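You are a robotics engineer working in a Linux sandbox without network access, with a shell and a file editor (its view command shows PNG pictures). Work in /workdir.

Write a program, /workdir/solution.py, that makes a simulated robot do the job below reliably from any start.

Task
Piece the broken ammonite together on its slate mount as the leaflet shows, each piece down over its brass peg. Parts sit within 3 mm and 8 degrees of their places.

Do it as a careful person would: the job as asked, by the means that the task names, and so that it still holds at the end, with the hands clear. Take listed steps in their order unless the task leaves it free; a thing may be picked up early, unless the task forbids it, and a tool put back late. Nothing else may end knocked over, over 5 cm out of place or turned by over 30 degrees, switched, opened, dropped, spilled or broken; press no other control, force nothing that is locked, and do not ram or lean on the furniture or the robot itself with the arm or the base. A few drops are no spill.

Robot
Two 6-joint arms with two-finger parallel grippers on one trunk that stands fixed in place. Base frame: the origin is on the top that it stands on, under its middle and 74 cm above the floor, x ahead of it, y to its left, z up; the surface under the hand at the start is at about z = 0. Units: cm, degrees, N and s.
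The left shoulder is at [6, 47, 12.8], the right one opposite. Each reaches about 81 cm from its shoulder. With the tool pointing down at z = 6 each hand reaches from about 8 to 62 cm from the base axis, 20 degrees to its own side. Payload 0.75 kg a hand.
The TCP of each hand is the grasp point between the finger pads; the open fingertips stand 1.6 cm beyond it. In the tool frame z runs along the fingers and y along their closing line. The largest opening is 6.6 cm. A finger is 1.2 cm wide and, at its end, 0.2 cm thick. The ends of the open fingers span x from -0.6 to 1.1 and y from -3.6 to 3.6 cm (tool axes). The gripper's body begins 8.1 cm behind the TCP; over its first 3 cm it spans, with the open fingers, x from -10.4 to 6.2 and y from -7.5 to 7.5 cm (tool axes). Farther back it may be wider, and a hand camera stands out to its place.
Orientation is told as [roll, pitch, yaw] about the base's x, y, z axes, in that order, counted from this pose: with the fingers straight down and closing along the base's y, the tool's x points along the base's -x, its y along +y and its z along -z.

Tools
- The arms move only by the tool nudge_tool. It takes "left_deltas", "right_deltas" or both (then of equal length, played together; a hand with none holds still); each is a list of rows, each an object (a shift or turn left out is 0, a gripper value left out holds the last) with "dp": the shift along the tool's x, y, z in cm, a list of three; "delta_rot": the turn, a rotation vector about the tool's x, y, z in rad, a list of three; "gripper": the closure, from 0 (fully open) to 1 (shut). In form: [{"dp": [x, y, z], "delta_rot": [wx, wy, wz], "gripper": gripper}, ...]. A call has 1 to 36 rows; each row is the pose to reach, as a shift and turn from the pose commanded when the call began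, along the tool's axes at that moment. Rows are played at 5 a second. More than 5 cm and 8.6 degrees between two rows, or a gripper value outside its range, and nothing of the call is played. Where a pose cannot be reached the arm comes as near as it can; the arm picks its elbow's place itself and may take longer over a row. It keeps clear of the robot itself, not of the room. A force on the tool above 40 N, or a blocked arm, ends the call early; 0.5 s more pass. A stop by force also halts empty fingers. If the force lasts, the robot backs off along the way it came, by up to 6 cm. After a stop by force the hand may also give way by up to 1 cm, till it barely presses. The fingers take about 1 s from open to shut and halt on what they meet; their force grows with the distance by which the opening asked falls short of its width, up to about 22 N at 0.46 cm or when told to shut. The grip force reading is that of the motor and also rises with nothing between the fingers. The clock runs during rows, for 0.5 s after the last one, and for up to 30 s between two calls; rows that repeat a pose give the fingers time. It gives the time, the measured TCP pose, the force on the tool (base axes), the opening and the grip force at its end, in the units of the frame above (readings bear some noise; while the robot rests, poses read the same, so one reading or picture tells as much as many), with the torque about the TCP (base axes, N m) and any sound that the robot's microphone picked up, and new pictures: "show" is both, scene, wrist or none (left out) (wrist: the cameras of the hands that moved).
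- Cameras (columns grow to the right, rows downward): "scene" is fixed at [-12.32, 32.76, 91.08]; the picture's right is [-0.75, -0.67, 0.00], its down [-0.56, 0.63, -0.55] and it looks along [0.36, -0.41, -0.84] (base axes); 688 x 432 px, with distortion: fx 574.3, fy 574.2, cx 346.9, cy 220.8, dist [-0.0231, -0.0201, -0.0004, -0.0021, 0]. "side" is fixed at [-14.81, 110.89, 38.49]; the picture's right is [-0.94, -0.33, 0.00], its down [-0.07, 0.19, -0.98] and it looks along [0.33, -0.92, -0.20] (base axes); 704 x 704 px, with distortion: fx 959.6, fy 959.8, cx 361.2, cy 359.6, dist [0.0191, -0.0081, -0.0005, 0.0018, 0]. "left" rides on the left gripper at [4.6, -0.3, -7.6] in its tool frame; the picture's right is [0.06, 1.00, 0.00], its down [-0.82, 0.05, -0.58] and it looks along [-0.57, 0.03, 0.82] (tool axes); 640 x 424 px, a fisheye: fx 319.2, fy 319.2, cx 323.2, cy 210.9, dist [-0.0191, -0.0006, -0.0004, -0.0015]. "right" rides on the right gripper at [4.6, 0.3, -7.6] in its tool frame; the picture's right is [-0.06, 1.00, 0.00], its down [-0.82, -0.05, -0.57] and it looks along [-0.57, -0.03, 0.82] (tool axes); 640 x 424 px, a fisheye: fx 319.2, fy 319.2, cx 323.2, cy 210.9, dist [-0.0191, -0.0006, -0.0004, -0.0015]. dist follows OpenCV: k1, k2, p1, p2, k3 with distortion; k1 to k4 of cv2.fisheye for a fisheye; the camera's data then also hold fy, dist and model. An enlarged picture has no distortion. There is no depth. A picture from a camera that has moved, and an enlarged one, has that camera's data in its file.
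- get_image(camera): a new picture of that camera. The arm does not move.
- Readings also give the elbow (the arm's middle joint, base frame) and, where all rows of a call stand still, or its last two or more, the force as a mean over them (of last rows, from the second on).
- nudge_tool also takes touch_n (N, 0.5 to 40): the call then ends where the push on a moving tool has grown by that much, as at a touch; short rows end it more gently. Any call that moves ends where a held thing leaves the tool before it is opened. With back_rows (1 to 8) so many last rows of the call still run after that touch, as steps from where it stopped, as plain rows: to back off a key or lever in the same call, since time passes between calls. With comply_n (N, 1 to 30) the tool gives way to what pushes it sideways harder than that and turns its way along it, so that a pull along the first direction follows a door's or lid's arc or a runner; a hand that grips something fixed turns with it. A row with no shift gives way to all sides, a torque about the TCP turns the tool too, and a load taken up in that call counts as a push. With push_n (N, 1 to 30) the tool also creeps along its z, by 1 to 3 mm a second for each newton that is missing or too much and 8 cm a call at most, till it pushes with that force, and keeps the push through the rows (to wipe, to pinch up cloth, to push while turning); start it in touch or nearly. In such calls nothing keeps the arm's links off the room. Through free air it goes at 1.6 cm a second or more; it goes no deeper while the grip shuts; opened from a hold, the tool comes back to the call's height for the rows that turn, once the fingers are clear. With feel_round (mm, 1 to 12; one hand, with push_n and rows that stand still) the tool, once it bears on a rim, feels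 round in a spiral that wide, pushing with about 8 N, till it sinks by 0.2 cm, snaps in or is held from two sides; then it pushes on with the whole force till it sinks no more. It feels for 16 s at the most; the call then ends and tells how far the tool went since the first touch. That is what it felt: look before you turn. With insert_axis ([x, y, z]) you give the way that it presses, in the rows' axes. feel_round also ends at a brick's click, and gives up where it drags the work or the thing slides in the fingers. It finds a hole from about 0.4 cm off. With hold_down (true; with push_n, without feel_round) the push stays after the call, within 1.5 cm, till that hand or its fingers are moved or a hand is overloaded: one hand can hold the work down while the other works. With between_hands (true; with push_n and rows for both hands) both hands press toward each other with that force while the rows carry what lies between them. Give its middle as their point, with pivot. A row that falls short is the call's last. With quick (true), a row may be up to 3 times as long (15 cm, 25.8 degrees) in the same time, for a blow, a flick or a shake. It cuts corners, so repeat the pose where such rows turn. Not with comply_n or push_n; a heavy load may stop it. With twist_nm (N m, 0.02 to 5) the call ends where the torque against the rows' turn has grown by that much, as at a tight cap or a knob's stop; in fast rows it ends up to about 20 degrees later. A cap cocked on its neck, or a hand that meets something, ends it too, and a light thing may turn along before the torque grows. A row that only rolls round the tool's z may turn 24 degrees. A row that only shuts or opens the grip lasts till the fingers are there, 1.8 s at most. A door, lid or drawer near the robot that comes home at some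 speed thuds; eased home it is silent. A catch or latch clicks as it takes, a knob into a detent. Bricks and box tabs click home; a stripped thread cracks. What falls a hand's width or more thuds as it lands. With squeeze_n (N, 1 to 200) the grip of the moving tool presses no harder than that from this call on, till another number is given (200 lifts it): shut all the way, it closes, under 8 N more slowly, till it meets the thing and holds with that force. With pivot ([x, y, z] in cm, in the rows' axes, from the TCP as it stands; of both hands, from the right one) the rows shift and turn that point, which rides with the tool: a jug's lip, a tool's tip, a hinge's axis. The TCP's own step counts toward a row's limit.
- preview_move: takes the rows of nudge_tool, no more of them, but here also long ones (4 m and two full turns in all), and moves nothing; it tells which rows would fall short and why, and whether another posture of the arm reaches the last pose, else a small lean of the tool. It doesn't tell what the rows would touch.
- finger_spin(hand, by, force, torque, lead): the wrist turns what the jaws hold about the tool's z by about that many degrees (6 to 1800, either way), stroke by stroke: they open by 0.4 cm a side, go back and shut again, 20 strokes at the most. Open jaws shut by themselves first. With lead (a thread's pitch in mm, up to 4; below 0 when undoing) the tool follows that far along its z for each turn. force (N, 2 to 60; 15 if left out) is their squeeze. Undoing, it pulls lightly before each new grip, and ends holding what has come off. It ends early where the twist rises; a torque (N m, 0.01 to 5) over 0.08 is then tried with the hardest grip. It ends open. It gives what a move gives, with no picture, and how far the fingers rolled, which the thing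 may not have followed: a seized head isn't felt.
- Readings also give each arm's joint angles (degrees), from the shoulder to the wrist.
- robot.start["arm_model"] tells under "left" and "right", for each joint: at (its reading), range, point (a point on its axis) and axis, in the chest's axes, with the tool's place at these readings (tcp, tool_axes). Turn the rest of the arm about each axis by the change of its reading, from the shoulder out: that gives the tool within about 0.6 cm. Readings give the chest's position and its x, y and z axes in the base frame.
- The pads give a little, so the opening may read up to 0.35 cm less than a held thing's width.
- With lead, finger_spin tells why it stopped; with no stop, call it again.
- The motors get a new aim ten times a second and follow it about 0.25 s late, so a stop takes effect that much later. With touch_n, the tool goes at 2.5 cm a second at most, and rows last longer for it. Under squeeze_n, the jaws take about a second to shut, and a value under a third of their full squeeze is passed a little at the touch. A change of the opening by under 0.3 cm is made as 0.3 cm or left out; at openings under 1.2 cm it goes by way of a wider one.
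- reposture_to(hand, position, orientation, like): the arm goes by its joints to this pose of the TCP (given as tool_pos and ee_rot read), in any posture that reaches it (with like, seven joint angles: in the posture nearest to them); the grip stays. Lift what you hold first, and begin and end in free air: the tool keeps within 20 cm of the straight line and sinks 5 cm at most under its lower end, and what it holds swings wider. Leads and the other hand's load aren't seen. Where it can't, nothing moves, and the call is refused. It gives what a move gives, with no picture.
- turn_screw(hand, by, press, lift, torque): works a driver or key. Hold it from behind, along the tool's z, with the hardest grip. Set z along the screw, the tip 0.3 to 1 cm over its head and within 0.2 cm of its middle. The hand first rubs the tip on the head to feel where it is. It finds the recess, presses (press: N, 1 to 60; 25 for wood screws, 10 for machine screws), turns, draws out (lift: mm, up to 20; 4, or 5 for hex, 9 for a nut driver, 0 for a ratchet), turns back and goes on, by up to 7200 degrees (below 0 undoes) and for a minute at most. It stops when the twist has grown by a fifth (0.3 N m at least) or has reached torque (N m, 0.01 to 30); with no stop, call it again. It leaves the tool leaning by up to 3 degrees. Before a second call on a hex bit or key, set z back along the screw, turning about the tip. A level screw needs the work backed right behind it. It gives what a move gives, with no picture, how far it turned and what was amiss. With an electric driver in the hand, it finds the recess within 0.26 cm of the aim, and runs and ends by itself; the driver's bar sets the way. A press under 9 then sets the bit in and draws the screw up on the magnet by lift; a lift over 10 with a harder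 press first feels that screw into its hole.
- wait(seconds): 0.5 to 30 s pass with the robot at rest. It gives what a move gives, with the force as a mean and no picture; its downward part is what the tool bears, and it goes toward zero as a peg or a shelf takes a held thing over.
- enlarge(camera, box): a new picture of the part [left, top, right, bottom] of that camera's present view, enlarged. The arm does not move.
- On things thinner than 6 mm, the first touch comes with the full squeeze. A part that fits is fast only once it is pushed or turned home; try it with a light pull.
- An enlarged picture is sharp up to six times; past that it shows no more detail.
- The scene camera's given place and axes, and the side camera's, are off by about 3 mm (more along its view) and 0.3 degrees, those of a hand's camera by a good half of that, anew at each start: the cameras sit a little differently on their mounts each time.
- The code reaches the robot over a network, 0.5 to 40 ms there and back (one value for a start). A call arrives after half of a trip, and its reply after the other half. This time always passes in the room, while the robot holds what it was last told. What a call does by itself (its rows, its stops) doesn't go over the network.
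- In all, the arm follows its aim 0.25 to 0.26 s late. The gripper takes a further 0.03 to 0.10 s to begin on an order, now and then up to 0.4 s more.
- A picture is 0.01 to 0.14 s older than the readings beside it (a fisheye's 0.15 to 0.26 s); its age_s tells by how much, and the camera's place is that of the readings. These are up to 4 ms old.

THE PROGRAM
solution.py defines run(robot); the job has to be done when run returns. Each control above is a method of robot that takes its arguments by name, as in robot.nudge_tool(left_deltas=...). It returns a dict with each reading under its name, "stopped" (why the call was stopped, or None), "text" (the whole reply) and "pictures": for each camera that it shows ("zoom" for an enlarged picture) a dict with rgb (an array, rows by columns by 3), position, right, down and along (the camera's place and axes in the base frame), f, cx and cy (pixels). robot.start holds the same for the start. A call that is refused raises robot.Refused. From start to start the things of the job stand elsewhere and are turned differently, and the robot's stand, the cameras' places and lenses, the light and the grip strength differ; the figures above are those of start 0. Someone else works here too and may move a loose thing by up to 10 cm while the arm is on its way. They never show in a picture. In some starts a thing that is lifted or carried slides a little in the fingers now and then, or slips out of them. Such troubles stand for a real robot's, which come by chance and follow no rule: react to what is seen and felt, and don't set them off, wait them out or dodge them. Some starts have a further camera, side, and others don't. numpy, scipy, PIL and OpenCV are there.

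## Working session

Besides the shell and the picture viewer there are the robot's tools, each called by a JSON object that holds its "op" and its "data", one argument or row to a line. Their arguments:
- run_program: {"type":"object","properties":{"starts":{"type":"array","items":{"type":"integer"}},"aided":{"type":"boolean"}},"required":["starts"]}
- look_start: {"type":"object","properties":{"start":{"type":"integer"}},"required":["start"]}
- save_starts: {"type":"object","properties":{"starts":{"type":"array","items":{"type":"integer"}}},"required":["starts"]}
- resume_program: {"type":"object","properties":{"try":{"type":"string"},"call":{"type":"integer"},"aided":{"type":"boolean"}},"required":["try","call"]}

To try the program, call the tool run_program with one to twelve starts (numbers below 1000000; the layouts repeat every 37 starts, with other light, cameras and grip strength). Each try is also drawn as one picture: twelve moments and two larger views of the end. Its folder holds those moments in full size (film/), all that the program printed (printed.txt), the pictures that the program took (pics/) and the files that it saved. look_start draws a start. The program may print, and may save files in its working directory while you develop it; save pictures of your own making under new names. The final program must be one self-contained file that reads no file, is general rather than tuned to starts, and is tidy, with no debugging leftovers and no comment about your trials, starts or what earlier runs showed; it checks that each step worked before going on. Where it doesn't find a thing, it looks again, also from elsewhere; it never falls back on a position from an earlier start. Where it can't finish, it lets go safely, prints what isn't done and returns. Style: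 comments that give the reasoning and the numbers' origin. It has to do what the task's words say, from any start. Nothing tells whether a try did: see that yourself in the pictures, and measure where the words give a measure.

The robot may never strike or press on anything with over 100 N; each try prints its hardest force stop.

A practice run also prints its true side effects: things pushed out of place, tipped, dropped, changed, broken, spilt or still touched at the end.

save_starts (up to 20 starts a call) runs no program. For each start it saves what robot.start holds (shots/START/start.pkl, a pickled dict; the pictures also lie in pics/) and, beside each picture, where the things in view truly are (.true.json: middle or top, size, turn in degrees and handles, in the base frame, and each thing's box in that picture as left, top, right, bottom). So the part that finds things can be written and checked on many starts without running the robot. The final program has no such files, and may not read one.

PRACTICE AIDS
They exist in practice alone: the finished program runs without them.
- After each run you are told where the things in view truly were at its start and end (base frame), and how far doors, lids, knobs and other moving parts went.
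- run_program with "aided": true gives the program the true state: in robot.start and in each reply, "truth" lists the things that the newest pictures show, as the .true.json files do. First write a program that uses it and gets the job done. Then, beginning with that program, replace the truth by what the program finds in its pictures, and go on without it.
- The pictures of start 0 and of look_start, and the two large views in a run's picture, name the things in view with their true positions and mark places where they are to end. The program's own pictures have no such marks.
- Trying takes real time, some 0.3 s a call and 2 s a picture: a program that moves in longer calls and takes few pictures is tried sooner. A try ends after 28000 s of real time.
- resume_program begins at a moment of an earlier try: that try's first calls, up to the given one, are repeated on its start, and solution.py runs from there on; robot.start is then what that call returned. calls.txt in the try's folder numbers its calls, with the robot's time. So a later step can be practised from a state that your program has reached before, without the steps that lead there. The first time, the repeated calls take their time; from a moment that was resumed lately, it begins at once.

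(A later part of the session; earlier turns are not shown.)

```bash
cd /workdir && sed -n 1,420p solution.py
```

```text
"""Piece the broken ammonite together on its slate mount, smallest piece first, as in the leaflet.

A socket finds its peg only from about 2 mm off, while the arms' readings are wrong by millimetres
and degrees.  So the white outlines on the mount serve as a calibration target for both arms, and
each piece is steered by the hand's camera, which sees the held piece and the outlines at once.

Units are cm and radians.  Poses are 4 x 4 matrices, in the base frame unless named otherwise.
"""
import collections
import copy
import itertools
import math
import operator
from functools import partial

import cv2
import numpy as np
from scipy.ndimage import gaussian_filter1d
from scipy.optimize import least_squares
from scipy.spatial import cKDTree
from scipy.spatial.transform import Rotation

DEG = math.pi / 180
FIRST = operator.itemgetter(0)


# -------------------------------------------------------------------------------------------- poses

def shift(x=0.0, y=0.0, z=0.0):
    pose = np.eye(4)
    pose[:3, 3] = x, y, z
    return pose


def turn(x=0.0, y=0.0, z=0.0):
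    """The pose of a rotation vector."""
    pose = np.eye(4)
    pose[:3, :3] = cv2.Rodrigues(np.array([x, y, z], float))[0]
    return pose


def from_twist(twist):
    return shift(*twist[:3]) @ turn(*twist[3:6])


def to_twist(pose):
    return np.r_[pose[:3, 3], Rotation.from_matrix(pose[:3, :3]).as_rotvec()]


def inv(pose):
    return np.linalg.inv(pose)


def apply(pose, points):
    return points @ pose[:3, :3].T + pose[:3, 3]


def level_pose(x, y, z, yaw):
    return shift(x, y, z) @ turn(z=yaw)


def yaw_of(pose):
    return math.atan2(pose[1, 0], pose[0, 0])


def tilt_of(pose):
    return math.acos(np.clip(pose[2, 2], -1, 1))


def angle_between(one, other):
    return math.acos(np.clip((np.sum(one[:3, :3] * other[:3, :3]) - 1) / 2, -1, 1))


def norm(vectors):
    return np.linalg.norm(vectors, axis=-1)


def perpendicular(vectors):
    return np.c_[-vectors[:, 1], vectors[:, 0]] / (norm(vectors)[:, None] + 1e-12)


# ----------------------------------------------------------------------------- shapes of the things
# All figures were measured in enlarged pictures.  The mount's frame lies in the middle of the
# slate's top, x along its long side, with the brass label at -x, -y.  The shell is a logarithmic
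# spiral; its angle is counted from the break at the fixed core, and a break comes every 52 degrees.

SLATE_HALF, SLATE_TOP, BOARD_TOP = np.array([13.5, 12.0]), 1.6, 0.8
LABEL_CORNER = np.array([-7.1, -9.8])     # the one toward the slate's middle
PEG_HEIGHT = 0.75
PIECES, SECTOR, CORE_START = 9, 52 * DEG, -490 * DEG
POLE = level_pose(-1.54, 1.47, 0, -134 * DEG)
BREAK_GAP = 0.55 * DEG  # each broken face stands back this far from the break's middle


def whorl(angle):
    """Radius of the shell's centre line (it grows 2.1 times a turn) and half the shell's width."""
    radius = 4.0 * 2.1 ** (angle / (2 * math.pi))
    return radius, 0.18 * radius + 0.3


def polar(angle, radius, z=0.0):
    """Points in the mount's frame from the spiral's coordinates."""
    x, y, z = np.broadcast_arrays(radius * np.cos(angle), radius * np.sin(angle), z)
    return apply(POLE, np.stack([x, y, z], -1))


def shell(start, end, count):
    """Rings of surface points: a ribbed superellipse, cut flat where it rests on the slate."""
    power, middle = 3.2, 0.85
    angle = np.linspace(start + BREAK_GAP, end - BREAK_GAP, count)[:, None]
    radius, half = whorl(angle)
    phase = 2 * math.pi * angle / SECTOR    # a piece has seven ribs and swells toward its middle
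    rib = 0.997 + 0.044 * np.cos(7 * phase) - 0.02 * np.cos(phase + 0.33)
    sunk = middle / rib
    below = np.arctan2(sunk, (1 - sunk ** power) ** (1 / power))
    around = -below + (math.pi + 2 * below) * np.linspace(0, 1, 31)
    reach = rib * (abs(np.cos(around)) ** power + abs(np.sin(around)) ** power) ** (-1 / power)
    return polar(angle, radius + half * reach * np.cos(around),
                 half * (middle + reach * np.sin(around)))


def seat_pose(k):
    """A piece's own frame on the mount: at its socket's mouth, x to its thick end, y inward."""
    angle = (k + 0.5) * SECTOR
    return POLE @ turn(z=angle) @ shift(whorl(angle)[0]) @ turn(z=90 * DEG)


def outline_samples():
    """Points on the white outlines, with the lines' directions and widths (breaks are double)."""
    points, ahead, widths = [], [], []
    for k in range(PIECES):
        angle = (k + np.linspace(0.1, 0.9, 10 + k)) * SECTOR
        for side in (-1, 1):
            for store, at in ((points, angle), (ahead, angle + 1e-3)):
                radius, half = whorl(at)
                store.append(polar(at, radius + side * half))
            widths += [0.08] * len(angle)
    for k in range(PIECES + 1):
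        radius, half = whorl(k * SECTOR)
        single = (k == 0) - (k == PIECES)
        angle = k * SECTOR + single * BREAK_GAP
        radii = radius + half * np.linspace(-0.75, 0.75, 7 + k)
        points.append(polar(angle, radii))
        ahead.append(polar(angle, radii + 0.01))
        widths += [0.08 if single else 0.08 + 2 * BREAK_GAP * radius] * len(radii)
    along = np.vstack(ahead) - np.vstack(points)
    return np.vstack(points), along / norm(along)[:, None], np.array(widths)


def box(low, high):
    """A box as two rings of corners."""
    return np.array(list(itertools.product(*zip(low, high))), float).reshape(2, 4, 3)


SEAT = [seat_pose(k) for k in range(PIECES)]
SHAPE = [apply(inv(SEAT[k]), shell(k * SECTOR, (k + 1) * SECTOR, 57)) for k in range(PIECES)]
ROUGH = [rings[[0, 10, 22, 34, 46, 56], ::3] for rings in SHAPE]
HALF_WIDTH = [whorl((k + 0.5) * SECTOR)[1] for k in range(PIECES)]
MIDDLE = [shift(z=0.85 * half) for half in HALF_WIDTH]
HEIGHT = [rings[..., 2].max() for rings in SHAPE]
CORE = shell(CORE_START, 0, 60)[:, ::3]
PEGS = [apply(seat, box([-0.62, -0.22, 0], [0.62, 0.22, PEG_HEIGHT])) for seat in SEAT]
LINE_POINTS, LINE_ALONG, LINE_WIDTH = outline_samples()
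# The ways a piece may lie: as it should or, after a fall, rolled over, propped up or on an end.
UPRIGHT = [np.eye(4)]
TUMBLED = [turn(y=pitch * DEG) @ turn(x=roll * DEG) for pitch in (0, -25, 25)
           for roll in range(0, 360, 30)]
TUMBLED += [turn(y=end * 90 * DEG) @ turn(z=-end * SECTOR / 2) for end in (-1, 1)]

# A finger as rings in the tool frame, its pad in the plane y = 0 (traced in the hand's pictures).
FINGER = np.array([[[x0, 0, z], [x1, 0, z], [x1, thick, z], [x0, thick, z]] for z, x0, x1, thick in
                   [(1.65, -0.2, 0.8, 0.2), (-2.9, -1.0, 1.6, 2.1), (-4.2, -1.0, 2.4, 3.5),
                    (-8.0, -0.3, 1.0, 3.7)]])


def fingers(opening):
    return [(FINGER + [0, opening / 2, 0]) * [1, side, 1] for side in (1, -1)]


# ------------------------------------------------------------------------------------------- seeing

CELL, SHADOW = 0.2, 42      # the size of a map's cells, and how many a piece covers to each side
# A fit looks for edges within these shrinking windows (pixels); see edge_misses.
FROM_AFAR, FROM_CLOSE = (10, 7, 5, 3, 2, 2), (3, 3, 3, 3, 2, 2)
# About how high a piece's middle is when it lies on a board or the slate, and on the bare table.
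ON_BOARD, ON_TABLE = 2.7, 1.3


class View:
    """A picture with its camera.  `clear` marks the pixels that nothing known is covering."""

    def __init__(self, picture):
        self.rgb = picture["rgb"].astype(np.float32)
        self.focal = np.array([picture["f"], picture.get("fy", picture["f"])])
        self.centre = np.array([picture["cx"], picture["cy"]])
        self.model, self.dist = picture.get("model"), picture.get("dist")
        axes = np.array([picture["right"], picture["down"], picture["along"]]).T
        self.pose = shift(*picture["position"]) @ turn(*Rotation.from_matrix(axes).as_rotvec())
        self.clear = np.zeros(self.rgb.shape[:2], bool)
        self.clear[4:-4, 4:-4] = True
        if self.model == "fisheye":     # its corners are black
            rows, columns = np.indices(self.clear.shape)
            radius = np.hypot(columns - self.centre[0], rows - self.centre[1])
            self.clear &= radius < 0.52 * self.clear.shape[1]
        # `warm` is 1 on shell, brass and wood and -1 on slate, felt and the table.  It goes by the
        # red that a pixel has beyond a grey one; the divide lies midway between the values measured
        # on shell and on felt.  What is burnt out has lost its colour, but is more likely shell.
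        red, green, blue = cv2.split(cv2.GaussianBlur(self.rgb, (0, 0), 0.8))
        brightness = (red + green + blue) / 3 + 10
        grey = blue + brightness * np.percentile(((red - blue) / brightness)[self.clear], 15)
        warm = 2.5 * ((red - grey) / np.interp(brightness, [10, 120, 230], [12, 40, 44]) - 1)
        burnt = np.interp(red / np.percentile(red[self.clear], 99.9), [0.9, 0.97], [0, 1])
        warm = np.maximum(warm, burnt * (1.2 + np.maximum(red - grey, 0) / 40) - 1)
        self.warm = np.minimum(warm, 1).astype(np.float32)

    def project(self, points):
        x, y, z = np.moveaxis((points - self.pose[:3, 3]) @ self.pose[:3, :3], -1, 0)
        if self.model == "fisheye":
            off_axis = np.hypot(x, y) + 1e-9
            angle = np.minimum(np.arctan2(off_axis, z), 1.55)   # the polynomial folds back beyond
            scale = angle * np.polyval(np.r_[self.dist[::-1], 1], angle ** 2) / off_axis
        else:
            scale = 1 / np.maximum(z, 0.1)
        x, y = x * scale, y * scale
        if self.model == "radial":
            k1, k2, p1, p2, k3 = self.dist
            r2 = np.minimum(x * x + y * y, 1.5)
            gain = 1 + r2 * (k1 + r2 * (k2 + r2 * k3))
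            x, y = (x * gain + 2 * p1 * x * y + p2 * (r2 + 2 * x * x),
                    y * gain + 2 * p2 * x * y + p1 * (r2 + 2 * y * y))
        return np.stack([x, y], -1) * self.focal + self.centre

    def cover(self, bodies, margin=0):
        """The pixels that bodies (each given as rings) cover, widened by a margin in pixels."""
        mask = np.zeros(self.clear.shape, np.uint8)
        for rings in bodies:
            fill_rings(mask, self.project(rings))
        return cv2.dilate(mask, disc(margin)) > 0

    def without(self, bodies, margin):
        """The same view with these bodies masked out."""
        view = copy.copy(self)
        view.clear = self.clear & ~self.cover(bodies, margin)
        return view

    def laid_out(self, centre, extent, height):
        """`warm` and `clear` on a level plane, in cells, with room for a shadow beyond `extent`."""
        steps = np.arange(-extent / CELL - SHADOW, extent / CELL + SHADOW) * CELL
        x, y = np.meshgrid(steps + centre[0], steps + centre[1])
        pixels = self.project(np.dstack([x, y, np.full(x.shape, height)]))
        clear = inside(self.clear, pixels)
        return sample(self.warm, pixels) * clear, clear

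    def cast(self, points, height):
        """Where the rays through these points meet a level plane."""
        eye = self.pose[:3, 3]
        return eye[:2] + (points - eye)[..., :2] * (height - eye[2]) / (points - eye)[..., 2:]

    def shadow(self, k, pose):
        """The cells that piece k covers on the level plane through its middle."""
        middle = (pose @ MIDDLE[k])[:3, 3]
        cells = np.zeros((2 * SHADOW + 1, 2 * SHADOW + 1), np.uint8)
        outline = self.cast(apply(pose, ROUGH[k]), middle[2]) - middle[:2]
        fill_rings(cells, outline / CELL + SHADOW)
        return cells


def disc(radius):
    return cv2.getStructuringElement(cv2.MORPH_ELLIPSE, (2 * radius + 1, 2 * radius + 1))


def fill_rings(mask, pixels):
    fixed = np.round(np.clip(pixels, -5000, 5000) * 16).astype(np.int32)
    for i in range(len(fixed) - 1):
        cv2.fillConvexPoly(mask, cv2.convexHull(fixed[i:i + 2].reshape(-1, 2)), 1, cv2.LINE_8, 4)


def sample(image, pixels, method=cv2.INTER_LINEAR):
    pixels = pixels.astype(np.float32)
    return cv2.remap(image, pixels[..., 0], pixels[..., 1], method, borderMode=cv2.BORDER_REPLICATE)


def inside(mask, pixels):
    column, row = np.moveaxis(np.round(pixels).astype(int), -1, 0)
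    within = (column >= 0) & (row >= 0) & (column < mask.shape[1]) & (row < mask.shape[0])
    return within & mask[row * within, column * within]


def best_peaks(response, offsets, window):
    """Place and strength of the best peak in each row; near peaks count for more than far ones."""
    left, middle, right = response[:, :-2], response[:, 1:-1], response[:, 2:]
    offsets = np.broadcast_to(offsets, response.shape)
    nearness = np.exp(-(offsets[:, 1:-1] / window) ** 2) * (abs(offsets[:, 1:-1]) <= window)
    merit = np.where((middle >= left) & (middle > right), middle * nearness, 0)
    at = np.arange(len(merit)), merit.argmax(1)
    between = 0.5 * (left - right)[at] / np.minimum((left - 2 * middle + right)[at], -1e-9)
    place = offsets[:, 1:-1][at] + np.clip(between, -1, 1) * (offsets[:, 1] - offsets[:, 0])
    return place, np.where(merit[at] > 0, middle[at], 0)


def pixel_slopes(view, pose, points, normals):
    """How far the points move along their normals (pixels) for a small twist of their pose."""
    here = view.project(apply(pose, points))
    moved = np.array([apply(pose @ from_twist(step), points) for step in 1e-4 * np.eye(6)])
    return ((view.project(moved) - here) * normals).sum(-1).T / 1e-4


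def robust_step(slopes, misses, scale, drift, spread):
    """The twist that best removes the misses, with the information that the misses hold.

    Misses beyond `scale` pixels lose their weight.  `drift` is the twist from the expected pose
    to the present one, `spread` the standard deviation of each of its six parts.
    """
    step, prior = np.zeros(6), np.diag(np.asarray(spread, float) ** -2)
    for _ in range(4):
        weights = 1 / (scale ** 2 + (misses - slopes @ step) ** 2)
        information = slopes.T @ (slopes * weights[:, None])
        step = np.linalg.solve(information + prior, slopes.T @ (weights * misses) - prior @ drift)
    return step, information


def spread_of(cm, degrees):
    return np.r_[np.broadcast_to(cm, 3), np.broadcast_to(degrees, 3) * DEG]


def mount_bodies(mount, seated, pegs=True):
    """All that stands on the slate: the core, the seated pieces and the bare pegs."""
    bodies = [CORE] + [apply(SEAT[k], ROUGH[k]) for k in seated] + (PEGS if pegs else [])
    return [apply(mount, rings) for rings in bodies]


class MountFit:
    """The mount's pose, fitted to the white outlines in one view.

    The pose may differ from the guess by about `spread`, taken about the point `anchor`.
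    """

    def __init__(self, view, guess, seated, anchor, spread, windows=(8, 5, 3, 2)):
        self.anchor = shift(*anchor)
        local = inv(self.anchor) @ guess
        points, ahead = apply(local, LINE_POINTS), apply(local, LINE_POINTS + 0.01 * LINE_ALONG)
        whiteness = view.rgb.min(2)
        pose, self.hits, self.share, self.information = self.anchor, 0, 0.0, np.zeros((6, 6))
        for window in windows:
            free = view.clear & ~view.cover(mount_bodies(pose @ local, seated), 3)
            pixels = view.project(apply(pose, points))
            seen = inside(free, pixels)
            self.expected = int(seen.sum())
            if self.expected < 5:
                self.hits, self.share = 0, 0.0
                break
            pixels = pixels[seen]
            along = view.project(apply(pose, ahead[seen])) - pixels
            normals = perpendicular(along)
            # Profiles across the lines are sampled at a quarter of each line's width.
            stride = np.maximum(0.5, 25 * norm(along) * LINE_WIDTH[seen])
            offsets = stride[:, None] * np.arange(-2 * window - 8, 2 * window + 9)
            profiles = sample(whiteness, pixels[:, None] + offsets[..., None] * normals[:, None])
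            ridges = gaussian_filter1d(profiles, 1.6, 1) - gaussian_filter1d(profiles, 3.6, 1)
            misses, strength = best_peaks(ridges, offsets, window)
            warm = sample(view.warm, (pixels + misses[:, None] * normals)[None])[0]
            found = (strength > 3) & (warm < 0.6)
            slopes = pixel_slopes(view, pose, points[seen][found], normals[found])
            step, self.information = robust_step(slopes, misses[found], window / 5,
                                                 to_twist(inv(self.anchor) @ pose), spread)
            pose = pose @ from_twist(step)
            self.hits = int((abs(misses[found] - slopes @ step) < 0.8).sum())
            self.share = self.hits / self.expected
        self.pose = pose @ local
        self.good = self.hits >= 20 and self.share > 0.75


def find_mount(view, seated, spread):
    """Search a whole view for the outlines, at every turn.  Gives a good MountFit or None."""
    cell, corner, half = 0.25, np.array([-5.0, -55.0]), 56
    grid = np.stack(np.meshgrid(np.arange(300), np.arange(440)), -1) * cell + corner
    pixels = view.project(np.dstack([grid, np.full(grid.shape[:2], SLATE_TOP)]))
    thin = cv2.morphologyEx(view.rgb.min(2), cv2.MORPH_TOPHAT, disc(4))
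    warm = view.warm > 0.6
    lines = np.clip(thin / 40 - 0.3, 0, 1) * (cv2.dilate(warm.astype(np.uint8), disc(1)) == 0)
    clear = inside(view.clear, pixels)
    lines = sample(cv2.GaussianBlur(lines, (0, 0), 1), pixels) * clear
    lines = cv2.GaussianBlur(lines, (0, 0), 1.2) - cv2.GaussianBlur(lines, (0, 0), 4)
    warm = sample(warm.astype(np.float32), pixels) * clear
    # The warm core has to stand inside the outlines; that rules out the leaflet's many lines.
    near_core = cv2.blur(warm, (45, 45))[half:-half, half:-half] > 0.05
    free = cKDTree(np.vstack([b.reshape(-1, 3) for b in mount_bodies(np.eye(4), seated)]))
    bare = LINE_POINTS[free.query(LINE_POINTS)[0] > 0.9] if seated else LINE_POINTS
    candidates = []
    for yaw in np.arange(0, 360, 5) * DEG:
        pattern = np.zeros((2 * half + 1, 2 * half + 1), np.float32)
        columns, rows = np.round(apply(turn(z=yaw), bare)[:, :2].T / cell + half).astype(int)
        pattern[rows, columns] = 1
        _, score, _, place = cv2.minMaxLoc(correlate(lines, pattern) * near_core)
        candidates.append((score, yaw, *((np.array(place) + half) * cell + corner)))
    fits = [MountFit(view, level_pose(x, y, SLATE_TOP, yaw), seated, (x, y, SLATE_TOP), spread,
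                     (12, 12, 8, 8, 5, 3, 2)) for _, yaw, x, y in sorted(candidates)[-14:]]
    fits = [fit for fit in fits if fit.good]
    return max(fits, key=lambda fit: fit.hits * fit.share, default=None)


def contour_samples(view, k, pose):
    """Where a piece's edges should show: pixels, outward normals, points on the piece, and
    which of them lie on its silhouette (the others are the rims of its broken faces)."""
    rings = SHAPE[k]
    pixels = view.project(apply(pose, rings))
    origin = pixels.min((0, 1)) - 2
    size = (pixels.max((0, 1)) + 2 - origin).max()
    zoom = min(5, 700 / size)
    mask = np.zeros((int(size * zoom) + 2,) * 2, np.uint8)
    fill_rings(mask, (pixels - origin) * zoom)
    border = max(cv2.findContours(mask, cv2.RETR_EXTERNAL, cv2.CHAIN_APPROX_NONE)[0], key=len)
    border, stride = border[:, 0].astype(float), max(1, int(2.5 * zoom))
    normals = perpendicular(gaussian_filter1d(border, 4, 0, order=1, mode="wrap")[::stride])
    edge = gaussian_filter1d(border, 2, 0, mode="wrap")[::stride] / zoom + origin
    points = rings.reshape(-1, 3)[cKDTree(pixels.reshape(-1, 2)).query(edge)[1]]
    silhouette, outer = cKDTree(edge), len(edge)
    eye = apply(inv(pose), view.pose[:3, 3])
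    for end, outward in ((0, -1), (-1, 1)):
        facing = outward * np.cross(rings[end, -1] - rings[end, 0], [0, 0, 1])
```

{"op": "run_program", "data": {
  "starts": [1000,1001,1002,1003,1004,1005,1006,1007,1008,1009,1010,1011]
}}

```text
start 1000: the program ran to its end; ended at 725 s after 359 calls; force stops 0; side effects: none; picture: runs/029_start1000/film.png
truly, at the start (base frame, cm): slate mount middle [32.5, -6.0, 1.8], turned -90.0 degrees; ammonite piece middle [39.0, -39.3, 2.8], turned -15.0 degrees; ammonite piece middle [39.8, 26.0, 2.7], turned 6.0 degrees; ammonite piece middle [26.0, 18.4, 2.5], turned -114.0 degrees; ammonite piece middle [17.2, -27.4, 1.6], turned -44.0 degrees; ammonite piece middle [36.6, -29.4, 2.2], turned -127.0 degrees; ammonite piece middle [39.9, 12.8, 2.1], turned 103.0 degrees; ammonite piece middle [26.2, -40.5, 2.0], turned -30.0 degrees; ammonite piece middle [27.4, 28.7, 1.9], turned 156.0 degrees; ammonite piece middle [34.3, 17.0, 1.8], turned -79.0 degrees; fossil board middle [33.7, 22.0, 0.4], turned -94.0 degrees; ammonite leaflet middle [59.9, -2.0, 13.3], turned -88.0 degrees; fossil board middle [33.9, -34.3, 0.4], turned -90.0 degrees
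truly, at the end (base frame, cm): slate mount middle [32.5, -6.0, 1.8], turned -90.0 degrees; ammonite piece middle [26.7, -10.4, 3.6], turned 129.0 degrees; ammonite piece middle [25.7, -2.7, 3.5], turned 76.0 degrees; ammonite piece middle [30.6, 2.5, 3.3], turned 24.0 degrees; ammonite piece middle [36.9, 1.8, 3.2], turned -29.0 degrees; ammonite piece middle [39.9, -3.2, 3.0], turned -79.0 degrees; ammonite piece middle [38.1, -7.9, 2.9], turned -132.0 degrees; ammonite piece middle [33.7, -9.3, 2.8], turned 177.0 degrees; ammonite piece middle [30.3, -7.0, 2.7], turned 125.0 degrees; ammonite piece middle [30.1, -3.3, 2.6], turned 72.0 degrees; duster middle [29.7, -59.6, 2.3], its own corners [[35.3, -58.7, 0.1], [30.1, -68.4, 0.8], [25.6, -68.2, 0.1], [31.3, -48.8, 0.9]], 19% lying open; fossil board middle [33.9, -34.3, 0.4], turned -90.0 degrees; fossil board middle [33.7, 22.0, 0.4], turned -94.0 degrees
piece 4: it has slid too far in the fingers
All nine pieces sit on their pegs.

start 1001: the program ran to its end; ended at 842 s after 399 calls; force stops 0; side effects: none; picture: runs/029_start1001/film.png
truly, at the start (base frame, cm): slate mount middle [32.8, -4.8, 1.8], turned -89.0 degrees; ammonite piece middle [36.0, -38.7, 2.8], turned -98.0 degrees; ammonite piece middle [44.0, 29.1, 2.7], turned 134.0 degrees; ammonite piece middle [26.4, 13.0, 2.5], turned -2.0 degrees; ammonite piece middle [15.9, -24.3, 1.6], turned 24.0 degrees; ammonite piece middle [39.2, -24.6, 2.2], turned -44.0 degrees; ammonite piece middle [42.3, 16.3, 2.1], turned 80.0 degrees; ammonite piece middle [25.8, -39.7, 2.0], turned -30.0 degrees; ammonite piece middle [30.8, 27.6, 1.9], turned 69.0 degrees; ammonite piece middle [37.0, 14.2, 1.8], turned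 92.0 degrees; fossil board middle [33.5, 21.5, 0.4], turned -90.0 degrees; ammonite leaflet middle [62.1, -3.1, 13.3], turned -89.0 degrees; fossil board middle [33.5, -33.5, 0.4], turned -90.0 degrees
truly, at the end (base frame, cm): slate mount middle [32.8, -4.8, 1.8], turned -89.0 degrees; ammonite piece middle [27.1, -9.4, 3.6], turned 128.0 degrees; ammonite piece middle [26.0, -1.5, 3.5], turned 77.0 degrees; ammonite piece middle [30.9, 3.6, 3.3], turned 24.0 degrees; ammonite piece middle [37.2, 2.9, 3.2], turned -28.0 degrees; ammonite piece middle [40.2, -1.9, 3.0], turned -80.0 degrees; ammonite piece middle [38.5, -6.8, 2.9], turned -131.0 degrees; ammonite piece middle [34.1, -8.2, 2.8], turned 177.0 degrees; ammonite piece middle [30.7, -5.8, 2.7], turned 125.0 degrees; ammonite piece middle [30.3, -2.1, 2.6], turned 73.0 degrees; duster middle [29.7, -59.6, 2.3], its own corners [[35.3, -58.7, 0.1], [30.1, -68.4, 0.8], [25.6, -68.2, 0.1], [31.3, -48.8, 0.9]], 19% lying open; fossil board middle [33.5, -33.5, 0.4], turned -90.0 degrees; fossil board middle [33.5, 21.5, 0.4], turned -90.0 degrees
All nine pieces sit on their pegs.

start 1002: the program ran to its end; ended at 857 s after 408 calls; force stops 0; side effects: none; picture: runs/029_start1002/film.png
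truly, at the start (base frame, cm): slate mount middle [34.4, -5.0, 1.8], turned -90.0 degrees; ammonite piece middle [45.2, -38.9, 2.8], turned 169.0 degrees; ammonite piece middle [36.1, 27.8, 2.7], turned 133.0 degrees; ammonite piece middle [26.1, 17.4, 2.5], turned -110.0 degrees; ammonite piece middle [21.1, -24.8, 2.4], turned 130.0 degrees; ammonite piece middle [36.4, -23.1, 2.2], turned 16.0 degrees; ammonite piece middle [44.1, 14.3, 2.1], turned 138.0 degrees; ammonite piece middle [25.8, -38.9, 2.0], turned -27.0 degrees; ammonite piece middle [26.7, 27.7, 1.9], turned 160.0 degrees; ammonite piece middle [33.6, 15.5, 1.8], turned 60.0 degrees; fossil board middle [33.5, 21.5, 0.4], turned -90.0 degrees; ammonite leaflet middle [62.2, 1.0, 13.3], turned -89.0 degrees; fossil board middle [33.3, -32.3, 0.4], turned -87.0 degrees
truly, at the end (base frame, cm): slate mount middle [34.4, -5.0, 1.8], turned -90.0 degrees; ammonite piece middle [28.6, -9.4, 3.6], turned 128.0 degrees; ammonite piece middle [27.6, -1.6, 3.5], turned 76.0 degrees; ammonite piece middle [32.6, 3.4, 3.3], turned 24.0 degrees; ammonite piece middle [38.9, 2.6, 3.2], turned -28.0 degrees; ammonite piece middle [41.8, -2.2, 3.0], turned -80.0 degrees; ammonite piece middle [40.0, -7.0, 2.9], turned -132.0 degrees; ammonite piece middle [35.5, -8.4, 2.8], turned 176.0 degrees; ammonite piece middle [32.2, -6.0, 2.7], turned 125.0 degrees; ammonite piece middle [31.9, -2.3, 2.6], turned 73.0 degrees; duster middle [29.7, -59.6, 2.3], its own corners [[35.3, -58.7, 0.1], [30.0, -68.4, 0.8], [25.6, -68.2, 0.1], [31.3, -48.8, 0.9]], 19% lying open; fossil board middle [33.3, -32.3, 0.4], turned -87.0 degrees; fossil board middle [33.5, 21.5, 0.4], turned -90.0 degrees
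piece 4: it has slid too far in the fingers
All nine pieces sit on their pegs.

start 1003: the program ran to its end; ended at 791 s after 348 calls; force stops 0; side effects: none; picture: runs/029_start1003/film.png
truly, at the start (base frame, cm): slate mount middle [33.5, 4.8, 1.8], turned -87.0 degrees; ammonite piece middle [44.1, -28.8, 2.8], turned -119.0 degrees; ammonite piece middle [36.5, 37.3, 2.7], turned 20.0 degrees; ammonite piece middle [26.0, 27.7, 2.5], turned -110.0 degrees; ammonite piece middle [13.2, -16.5, 1.6], turned 114.0 degrees; ammonite piece middle [34.2, -28.9, 2.2], turned 70.0 degrees; ammonite piece middle [41.9, 24.9, 2.1], turned 27.0 degrees; ammonite piece middle [26.3, -29.0, 2.0], turned -33.0 degrees; ammonite piece middle [25.3, 37.1, 1.9], turned 44.0 degrees; ammonite piece middle [34.3, 26.9, 1.8], turned -75.0 degrees; duster middle [29.7, -49.6, 2.3], its own corners [[35.3, -48.7, 0.1], [30.0, -58.4, 0.8], [25.6, -58.2, 0.1], [31.3, -38.8, 0.9]], 19% lying open; fossil board middle [33.3, 31.8, 0.4], turned -90.0 degrees; fossil board middle [34.3, -23.3, 0.4], turned -93.0 degrees
truly, at the end (base frame, cm): slate mount middle [33.5, 4.8, 1.8], turned -87.0 degrees; ammonite piece middle [28.0, 0.1, 3.6], turned 131.0 degrees; ammonite piece middle [26.5, 7.9, 3.5], turned 79.0 degrees; ammonite piece middle [31.2, 13.1, 3.3], turned 27.0 degrees; ammonite piece middle [37.5, 12.7, 3.2], turned -26.0 degrees; ammonite piece middle [40.8, 8.0, 3.0], turned -77.0 degrees; ammonite piece middle [39.2, 3.1, 2.9], turned -130.0 degrees; ammonite piece middle [34.9, 1.4, 2.8], turned 179.0 degrees; ammonite piece middle [31.3, 3.6, 2.7], turned 126.0 degrees; ammonite piece middle [30.9, 7.4, 2.6], turned 78.0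 degrees; duster middle [29.7, -49.6, 2.3], its own corners [[35.3, -48.7, 0.1], [30.0, -58.4, 0.8], [25.6, -58.2, 0.1], [31.3, -38.8, 0.9]], 19% lying open; fossil board middle [33.3, 31.9, 0.4], turned -90.0 degrees; fossil board middle [34.3, -23.3, 0.4], turned -93.0 degrees
piece 6: the left arm stopped: out of reach
All nine pieces sit on their pegs.

start 1004: the program ran to its end; ended at 735 s after 340 calls; force stops 0; side effects: none; picture: runs/029_start1004/film.png
truly, at the start (base frame, cm): slate mount middle [32.5, -1.0, 1.8], turned -90.0 degrees; ammonite piece middle [43.0, -32.9, 2.8], turned 33.0 degrees; ammonite piece middle [45.1, 33.9, 2.7], turned -84.0 degrees; ammonite piece middle [34.6, 29.5, 2.5], turned 68.0 degrees; ammonite piece middle [13.4, -18.9, 1.6], turned 100.0 degrees; ammonite piece middle [29.5, -24.0, 2.2], turned 65.0 degrees; ammonite piece middle [44.7, 17.9, 2.1], turned 98.0 degrees; ammonite piece middle [25.8, -34.7, 2.0], turned -30.0 degrees; ammonite piece middle [26.5, 22.9, 1.9], turned -44.0 degrees; ammonite piece middle [37.1, 16.5, 1.8], turned -122.0 degrees; fossil board middle [33.5, 26.5, 0.4], turned -90.0 degrees; ammonite leaflet middle [59.5, -1.2, 13.3], turned -87.0 degrees; fossil board middle [33.5, -28.5, 0.4], turned -90.0 degrees
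truly, at the end (base frame, cm): slate mount middle [32.5, -1.0, 1.8], turned -90.0 degrees; ammonite piece middle [26.8, -5.4, 3.6], turned 128.0 degrees; ammonite piece middle [25.7, 2.4, 3.5], turned 77.0 degrees; ammonite piece middle [30.5, 7.4, 3.3], turned 24.0 degrees; ammonite piece middle [36.9, 6.8, 3.2], turned -28.0 degrees; ammonite piece middle [39.9, 1.9, 3.0], turned -80.0 degrees; ammonite piece middle [38.1, -3.0, 2.9], turned -132.0 degrees; ammonite piece middle [33.7, -4.3, 2.8], turned 177.0 degrees; ammonite piece middle [30.3, -2.0, 2.7], turned 124.0 degrees; ammonite piece middle [30.0, 1.8, 2.6], turned 73.0 degrees; duster middle [29.7, -54.6, 2.3], its own corners [[35.3, -53.7, 0.1], [30.1, -63.4, 0.8], [25.6, -63.2, 0.1], [31.3, -43.8, 0.9]], 19% lying open; fossil board middle [33.5, -28.5, 0.4], turned -90.0 degrees; fossil board middle [33.5, 26.5, 0.4], turned -90.0 degrees
All nine pieces sit on their pegs.

start 1005: the program ran to its end; ended at 661 s after 327 calls; force stops 0; side effects: none; picture: runs/029_start1005/film.png
truly, at the start (base frame, cm): slate mount middle [29.8, -1.5, 1.8], turned -88.0 degrees; ammonite piece middle [40.8, -35.9, 2.8], turned -38.0 degrees; ammonite piece middle [40.4, 31.8, 2.7], turned 61.0 degrees; ammonite piece middle [26.5, 20.1, 2.5], turned 132.0 degrees; ammonite piece middle [17.8, -21.2, 2.0], turned -133.0 degrees; ammonite piece middle [27.0, -26.8, 2.2], turned 44.0 degrees; ammonite piece middle [42.2, 21.2, 2.1], turned 82.0 degrees; ammonite piece middle [25.7, -34.7, 2.0], turned -30.0 degrees; ammonite piece middle [31.0, 28.8, 1.9], turned 79.0 degrees; ammonite piece middle [35.0, 17.7, 1.8], turned 28.0 degrees; fossil board middle [33.3, 26.2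, 0.4], turned -88.0 degrees; ammonite leaflet middle [60.1, -0.3, 13.3], turned -93.0 degrees; fossil board middle [33.5, -28.5, 0.4], turned -90.0 degrees
truly, at the end (base frame, cm): slate mount middle [29.8, -1.5, 1.8], turned -88.0 degrees; ammonite piece middle [24.3, -6.1, 3.6], turned 131.0 degrees; ammonite piece middle [22.9, 1.6, 3.5], turned 79.0 degrees; ammonite piece middle [27.5, 6.8, 3.3], turned 26.0 degrees; ammonite piece middle [33.9, 6.4, 3.2], turned -26.0 degrees; ammonite piece middle [37.0, 1.6, 3.0], turned -78.0 degrees; ammonite piece middle [35.5, -3.3, 2.9], turned -130.0 degrees; ammonite piece middle [31.1, -4.8, 2.8], turned 178.0 degrees; ammonite piece middle [27.6, -2.6, 2.7], turned 126.0 degrees; ammonite piece middle [27.2, 1.2, 2.6], turned 74.0 degrees; duster middle [29.7, -54.6, 2.3], its own corners [[35.3, -53.7, 0.1], [30.0, -63.4, 0.8], [25.6, -63.2, 0.1], [31.3, -43.8, 0.9]], 19% lying open; fossil board middle [33.5, -28.5, 0.4], turned -90.0 degrees; fossil board middle [33.3, 26.2, 0.4], turned -88.0 degrees
All nine pieces sit on their pegs.

start 1006: the program ran to its end; ended at 697 s after 341 calls; force stops 0; side effects: none; picture: runs/029_start1006/film.png
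truly, at the start (base frame, cm): slate mount middle [32.5, -6.0, 1.8], turned -90.0 degrees; ammonite piece middle [47.4, -39.8, 2.7], turned 57.0 degrees; ammonite piece middle [42.4, 25.3, 2.7], turned -114.0 degrees; ammonite piece middle [26.7, 15.5, 2.5], turned 111.0 degrees; ammonite piece middle [25.3, -25.7, 2.4], turned 172.0 degrees; ammonite piece middle [43.1, -24.9, 2.2], turned 20.0 degrees; ammonite piece middle [40.5, 14.2, 2.1], turned 75.0 degrees; ammonite piece middle [25.8, -39.7, 2.0], turned -30.0 degrees; ammonite piece middle [28.8, 27.1, 1.9], turned 14.0 degrees; ammonite piece middle [34.5, 18.1, 1.8], turned -71.0 degrees; fossil board middle [33.2, 22.9, 0.4], turned -86.0 degrees; ammonite leaflet middle [60.3, -2.7, 13.3], turned -84.0 degrees; fossil board middle [33.5, -33.5, 0.4], turned -90.0 degrees
truly, at the end (base frame, cm): slate mount middle [32.6, -6.1, 1.8], turned -90.0 degrees; ammonite piece middle [26.8, -10.5, 3.6], turned 129.0 degrees; ammonite piece middle [25.7, -2.7, 3.5], turned 76.0 degrees; ammonite piece middle [30.7, 2.3, 3.3], turned 24.0 degrees; ammonite piece middle [37.0, 1.6, 3.2], turned -27.0 degrees; ammonite piece middle [40.0, -3.2, 3.0], turned -80.0 degrees; ammonite piece middle [38.2, -8.0, 2.9], turned -132.0 degrees; ammonite piece middle [33.8, -9.4, 2.8], turned 177.0 degrees; ammonite piece middle [30.4, -7.2, 2.7], turned 124.0 degrees; ammonite piece middle [30.1, -3.4, 2.6], turned 72.0 degrees; duster middle [29.7, -59.6, 2.3], its own corners [[35.3, -58.7, 0.1], [30.1, -68.4, 0.8], [25.6, -68.2, 0.1], [31.3, -48.8, 0.9]], 19% lying open; fossil board middle [33.5, -33.5, 0.4], turned -90.0 degrees; fossil board middle [33.2, 22.9, 0.4], turned -86.0 degrees
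All nine pieces sit on their pegs.

start 1007: the program ran to its end; ended at 672 s after 312 calls; force stops 0; side effects: none; picture: runs/029_start1007/film.png
truly, at the start (base frame, cm): slate mount middle [24.9, 4.2, 1.8], turned -171.0 degrees; ammonite piece middle [38.6, -28.5, 2.8], turned -15.0 degrees; ammonite piece middle [39.4, 35.9, 2.7], turned 10.0 degrees; ammonite piece middle [26.1, 27.4, 2.5], turned -110.0 degrees; ammonite piece middle [26.5, -16.3, 2.4], turned 21.0 degrees; ammonite piece middle [43.9, -14.3, 2.2], turned 158.0 degrees; ammonite piece middle [40.8, 24.7, 2.1], turned -111.0 degrees; ammonite piece middle [25.7, -29.7, 2.0], turned -30.0 degrees; ammonite piece middle [26.7, 37.7, 1.9], turned 160.0 degrees; ammonite piece middle [34.5, 26.6, 1.8], turned -75.0 degrees; duster middle [29.7, -49.6, 2.3], its own corners [[35.3, -48.7, 0.1], [30.0, -58.4, 0.8], [25.6, -58.2, 0.1], [31.3, -38.8, 0.9]], 19% lying open; fossil board middle [33.5, -23.5, 0.4], turned -90.0 degrees; fossil board middle [33.5, 31.5, 0.4], turned -90.0 degrees
truly, at the end (base frame, cm): slate mount middle [24.9, 4.2, 1.8], turned -171.0 degrees; ammonite piece middle [19.6, 9.2, 3.6], turned 48.0 degrees; ammonite piece middle [27.1, 11.5, 3.5], turned -5.0 degrees; ammonite piece middle [32.8, 7.5, 3.3], turned -57.0 degrees; ammonite piece middle [33.2, 1.1, 3.2], turned -108.0 degrees; ammonite piece middle [28.9, -2.6, 3.0], turned -160.0 degrees; ammonite piece middle [23.8, -1.7, 2.9], turned 146.0 degrees; ammonite piece middle [21.8, 2.4, 2.8], turned 96.0 degrees; ammonite piece middle [23.5, 6.3, 2.7], turned 43.0 degrees; ammonite piece middle [27.2, 7.1, 2.6], turned -9.0 degrees; duster middle [29.7, -49.6,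 2.3], its own corners [[35.3, -48.7, 0.1], [30.0, -58.4, 0.8], [25.6, -58.2, 0.1], [31.3, -38.8, 0.9]], 19% lying open; fossil board middle [33.5, 31.5, 0.4], turned -90.0 degrees; fossil board middle [33.5, -23.5, 0.4], turned -90.0 degrees
piece 1: the left arm stopped: stopped in row 13 (left hand): the held thing left the tool; the commanded pose is now the measured one
All nine pieces sit on their pegs.

start 1008: the program ran to its end; ended at 698 s after 353 calls; force stops 0; side effects: none; picture: runs/029_start1008/film.png
truly, at the start (base frame, cm): slate mount middle [30.4, -6.9, 1.8], turned -90.0 degrees; ammonite piece middle [37.7, -41.2, 2.8], turned 18.0 degrees; ammonite piece middle [43.5, 27.2, 2.7], turned -31.0 degrees; ammonite piece middle [26.5, 16.9, 2.5], turned -106.0 degrees; ammonite piece middle [26.4, -30.7, 2.4], turned 108.0 degrees; ammonite piece middle [40.9, -28.3, 2.2], turned -144.0 degrees; ammonite piece middle [43.1, 15.8, 2.1], turned 120.0 degrees; ammonite piece middle [25.7, -39.7, 2.0], turned -30.0 degrees; ammonite piece middle [25.9, 25.7, 1.9], turned 167.0 degrees; ammonite piece middle [34.7, 12.6, 1.8], turned -94.0 degrees; fossil board middle [33.5, 21.6, 0.4], turned -86.0 degrees; ammonite leaflet middle [59.3, -9.6, 13.3], turned -92.0 degrees; fossil board middle [33.5, -33.5, 0.4], turned -90.0 degrees
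truly, at the end (base frame, cm): slate mount middle [30.4, -6.9, 1.8], turned -90.0 degrees; ammonite piece middle [24.6, -11.4, 3.6], turned 128.0 degrees; ammonite piece middle [23.6, -3.6, 3.5], turned 76.0 degrees; ammonite piece middle [28.4, 1.5, 3.3], turned 24.0 degrees; ammonite piece middle [34.7, 0.9, 3.2], turned -27.0 degrees; ammonite piece middle [37.7, -4.1, 3.0], turned -79.0 degrees; ammonite piece middle [36.0, -8.9, 2.9], turned -131.0 degrees; ammonite piece middle [31.6, -10.3, 2.8], turned 177.0 degrees; ammonite piece middle [28.2, -8.0, 2.7], turned 128.0 degrees; ammonite piece middle [27.9, -4.2, 2.6], turned 73.0 degrees; duster middle [29.7, -59.6, 2.3], its own corners [[35.3, -58.7, 0.1], [30.0, -68.4, 0.8], [25.6, -68.2, 0.1], [31.3, -48.8, 0.9]], 19% lying open; fossil board middle [33.5, -33.5, 0.4], turned -90.0 degrees; fossil board middle [33.5, 21.6, 0.4], turned -86.0 degrees
All nine pieces sit on their pegs.

start 1009: the program ran to its end; ended at 1051 s after 507 calls; force stops 0; side effects: none; picture: runs/029_start1009/film.png
truly, at the start (base frame, cm): slate mount middle [28.6, -8.4, 1.8], turned 2.0 degrees; ammonite piece middle [39.3, -40.9, 2.8], turned 6.0 degrees; ammonite piece middle [39.3, 26.0, 2.7], turned 10.0 degrees; ammonite piece middle [27.3, 18.7, 2.5], turned 72.0 degrees; ammonite piece middle [21.6, -28.1, 2.4], turned -31.0 degrees; ammonite piece middle [32.1, -29.7, 2.2], turned 160.0 degrees; ammonite piece middle [40.8, 13.3, 2.1], turned 10.0 degrees; ammonite piece middle [25.8, -39.7, 2.0], turned -30.0 degrees; ammonite piece middle [28.5, 28.7, 1.9], turned -87.0 degrees; ammonite piece middle [44.2, 7.1, 1.0], turned 8.0 degrees; fossil board middle [33.5, 21.5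, 0.4], turned -90.0 degrees; fossil board middle [33.5, -33.5, 0.4], turned -90.0 degrees; ammonite leaflet middle [62.2, -4.9, 13.3], turned -88.0 degrees
truly, at the end (base frame, cm): slate mount middle [28.6, -8.4, 1.8], turned 2.0 degrees; ammonite piece middle [33.2, -14.1, 3.6], turned -140.0 degrees; ammonite piece middle [25.4, -15.3, 3.5], turned 168.0 degrees; ammonite piece middle [20.3, -10.5, 3.3], turned 116.0 degrees; ammonite piece middle [20.8, -4.1, 3.2], turned 64.0 degrees; ammonite piece middle [25.6, -1.0, 3.0], turned 12.0 degrees; ammonite piece middle [30.4, -2.7, 2.9], turned -40.0 degrees; ammonite piece middle [31.9, -7.0, 2.8], turned -92.0 degrees; ammonite piece middle [29.7, -10.6, 2.7], turned -144.0 degrees; ammonite piece middle [25.9, -10.9, 2.6], turned 165.0 degrees; duster middle [29.7, -59.6, 2.3], its own corners [[35.3, -58.7, 0.1], [30.1, -68.4, 0.8], [25.6, -68.2, 0.1], [31.3, -48.8, 0.9]], 19% lying open; fossil board middle [33.5, -33.5, 0.4], turned -90.0 degrees; fossil board middle [33.5, 21.5, 0.4], turned -90.0 degrees
piece 2: it has slid too far in the fingers
piece 2: it has slid too far in the fingers
All nine pieces sit on their pegs.

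start 1010: the program ran to its end; ended at 702 s after 353 calls; force stops 0; side effects: none; picture: runs/029_start1010/film.png
truly, at the start (base frame, cm): slate mount middle [32.5, -1.0, 1.8], turned -90.0 degrees; ammonite piece middle [42.7, -34.4, 2.8], turned -47.0 degrees; ammonite piece middle [40.9, 31.4, 2.7], turned -17.0 degrees; ammonite piece middle [26.5, 22.6, 2.5], turned -111.0 degrees; ammonite piece middle [14.3, -17.0, 1.6], turned -6.0 degrees; ammonite piece middle [27.8, -19.7, 2.2], turned -151.0 degrees; ammonite piece middle [44.7, 21.2, 2.1], turned 27.0 degrees; ammonite piece middle [25.8, -34.7, 2.0], turned -30.0 degrees; ammonite piece middle [32.8, 33.6, 1.9], turned -93.0 degrees; ammonite piece middle [33.7, 16.3, 1.8], turned 167.0 degrees; fossil board middle [33.9, 26.7, 0.4], turned -91.0 degrees; ammonite leaflet middle [60.9, 3.0, 13.3], turned -86.0 degrees; fossil board middle [33.5, -28.5, 0.4], turned -90.0 degrees
truly, at the end (base frame, cm): slate mount middle [32.5, -1.0, 1.8], turned -90.0 degrees; ammonite piece middle [26.7, -5.5, 3.6], turned 128.0 degrees; ammonite piece middle [25.7, 2.4, 3.5], turned 74.0 degrees; ammonite piece middle [30.6, 7.5, 3.3], turned 23.0 degrees; ammonite piece middle [36.9, 6.7, 3.2], turned -28.0 degrees; ammonite piece middle [39.9, 1.8, 3.0], turned -79.0 degrees; ammonite piece middle [38.1, -3.0, 2.9], turned -134.0 degrees; ammonite piece middle [33.7, -4.4, 2.8], turned 176.0 degrees; ammonite piece middle [30.3, -2.0, 2.7], turned 123.0 degrees; ammonite piece middle [30.1, 1.7, 2.6], turned 72.0 degrees; duster middle [29.7, -54.6, 2.3], its own corners [[35.3, -53.7, 0.1], [30.1, -63.4, 0.8], [25.6, -63.2, 0.1], [31.3, -43.8, 0.9]], 19% lying open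; fossil board middle [33.5, -28.5, 0.4], turned -90.0 degrees; fossil board middle [33.9, 26.7, 0.4], turned -91.0 degrees
All nine pieces sit on their pegs.

start 1011: the program ran to its end; ended at 855 s after 388 calls; force stops 0; side effects: none; picture: runs/029_start1011/film.png
truly, at the start (base frame, cm): slate mount middle [34.2, -11.4, 1.8], turned -89.0 degrees; ammonite piece middle [42.1, -41.6, 2.8], turned 20.0 degrees; ammonite piece middle [45.3, 23.5, 2.7], turned 123.0 degrees; ammonite piece middle [31.7, 7.4, 2.5], turned 8.0 degrees; ammonite piece middle [20.8, -32.0, 2.4], turned -51.0 degrees; ammonite piece middle [39.6, -31.3, 2.2], turned 29.0 degrees; ammonite piece middle [41.8, 9.1, 2.1], turned 133.0 degrees; ammonite piece middle [25.7, -44.7, 2.0], turned -30.0 degrees; ammonite piece middle [29.0, 20.2, 1.9], turned 176.0 degrees; ammonite piece middle [36.1, 16.4, 1.8], turned 155.0 degrees; fossil board middle [33.5, 16.5, 0.4], turned -90.0 degrees; ammonite leaflet middle [60.1, -7.9, 13.3], turned -95.0 degrees; fossil board middle [33.5, -38.5, 0.4], turned -90.0 degrees
truly, at the end (base frame, cm): slate mount middle [34.2, -11.4, 1.8], turned -89.0 degrees; ammonite piece middle [28.5, -16.0, 3.6], turned 129.0 degrees; ammonite piece middle [27.2, -8.1, 3.5], turned 77.0 degrees; ammonite piece middle [32.1, -2.9, 3.3], turned 25.0 degrees; ammonite piece middle [38.4, -3.6, 3.2], turned -27.0 degrees; ammonite piece middle [41.5, -8.4, 3.0], turned -79.0 degrees; ammonite piece middle [39.8, -13.2, 2.9], turned -130.0 degrees; ammonite piece middle [35.4, -14.7, 2.8], turned 178.0 degrees; ammonite piece middle [31.9, -12.5, 2.7], turned 125.0 degrees; ammonite piece middle [31.7, -8.7, 2.6],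 turned 73.0 degrees; fossil board middle [33.5, -38.5, 0.4], turned -90.0 degrees; duster middle [29.7, -64.6, 2.3], its own corners [[35.3, -63.7, 0.1], [30.0, -73.4, 0.8], [25.6, -73.2, 0.1], [31.3, -53.8, 0.9]], 19% lying open; fossil board middle [33.5, 16.5, 0.4], turned -90.0 degrees
piece 3: the right arm stopped: stopped in row 5 (right hand): the held thing left the tool; the commanded pose is now the measured one
All nine pieces sit on their pegs.
```

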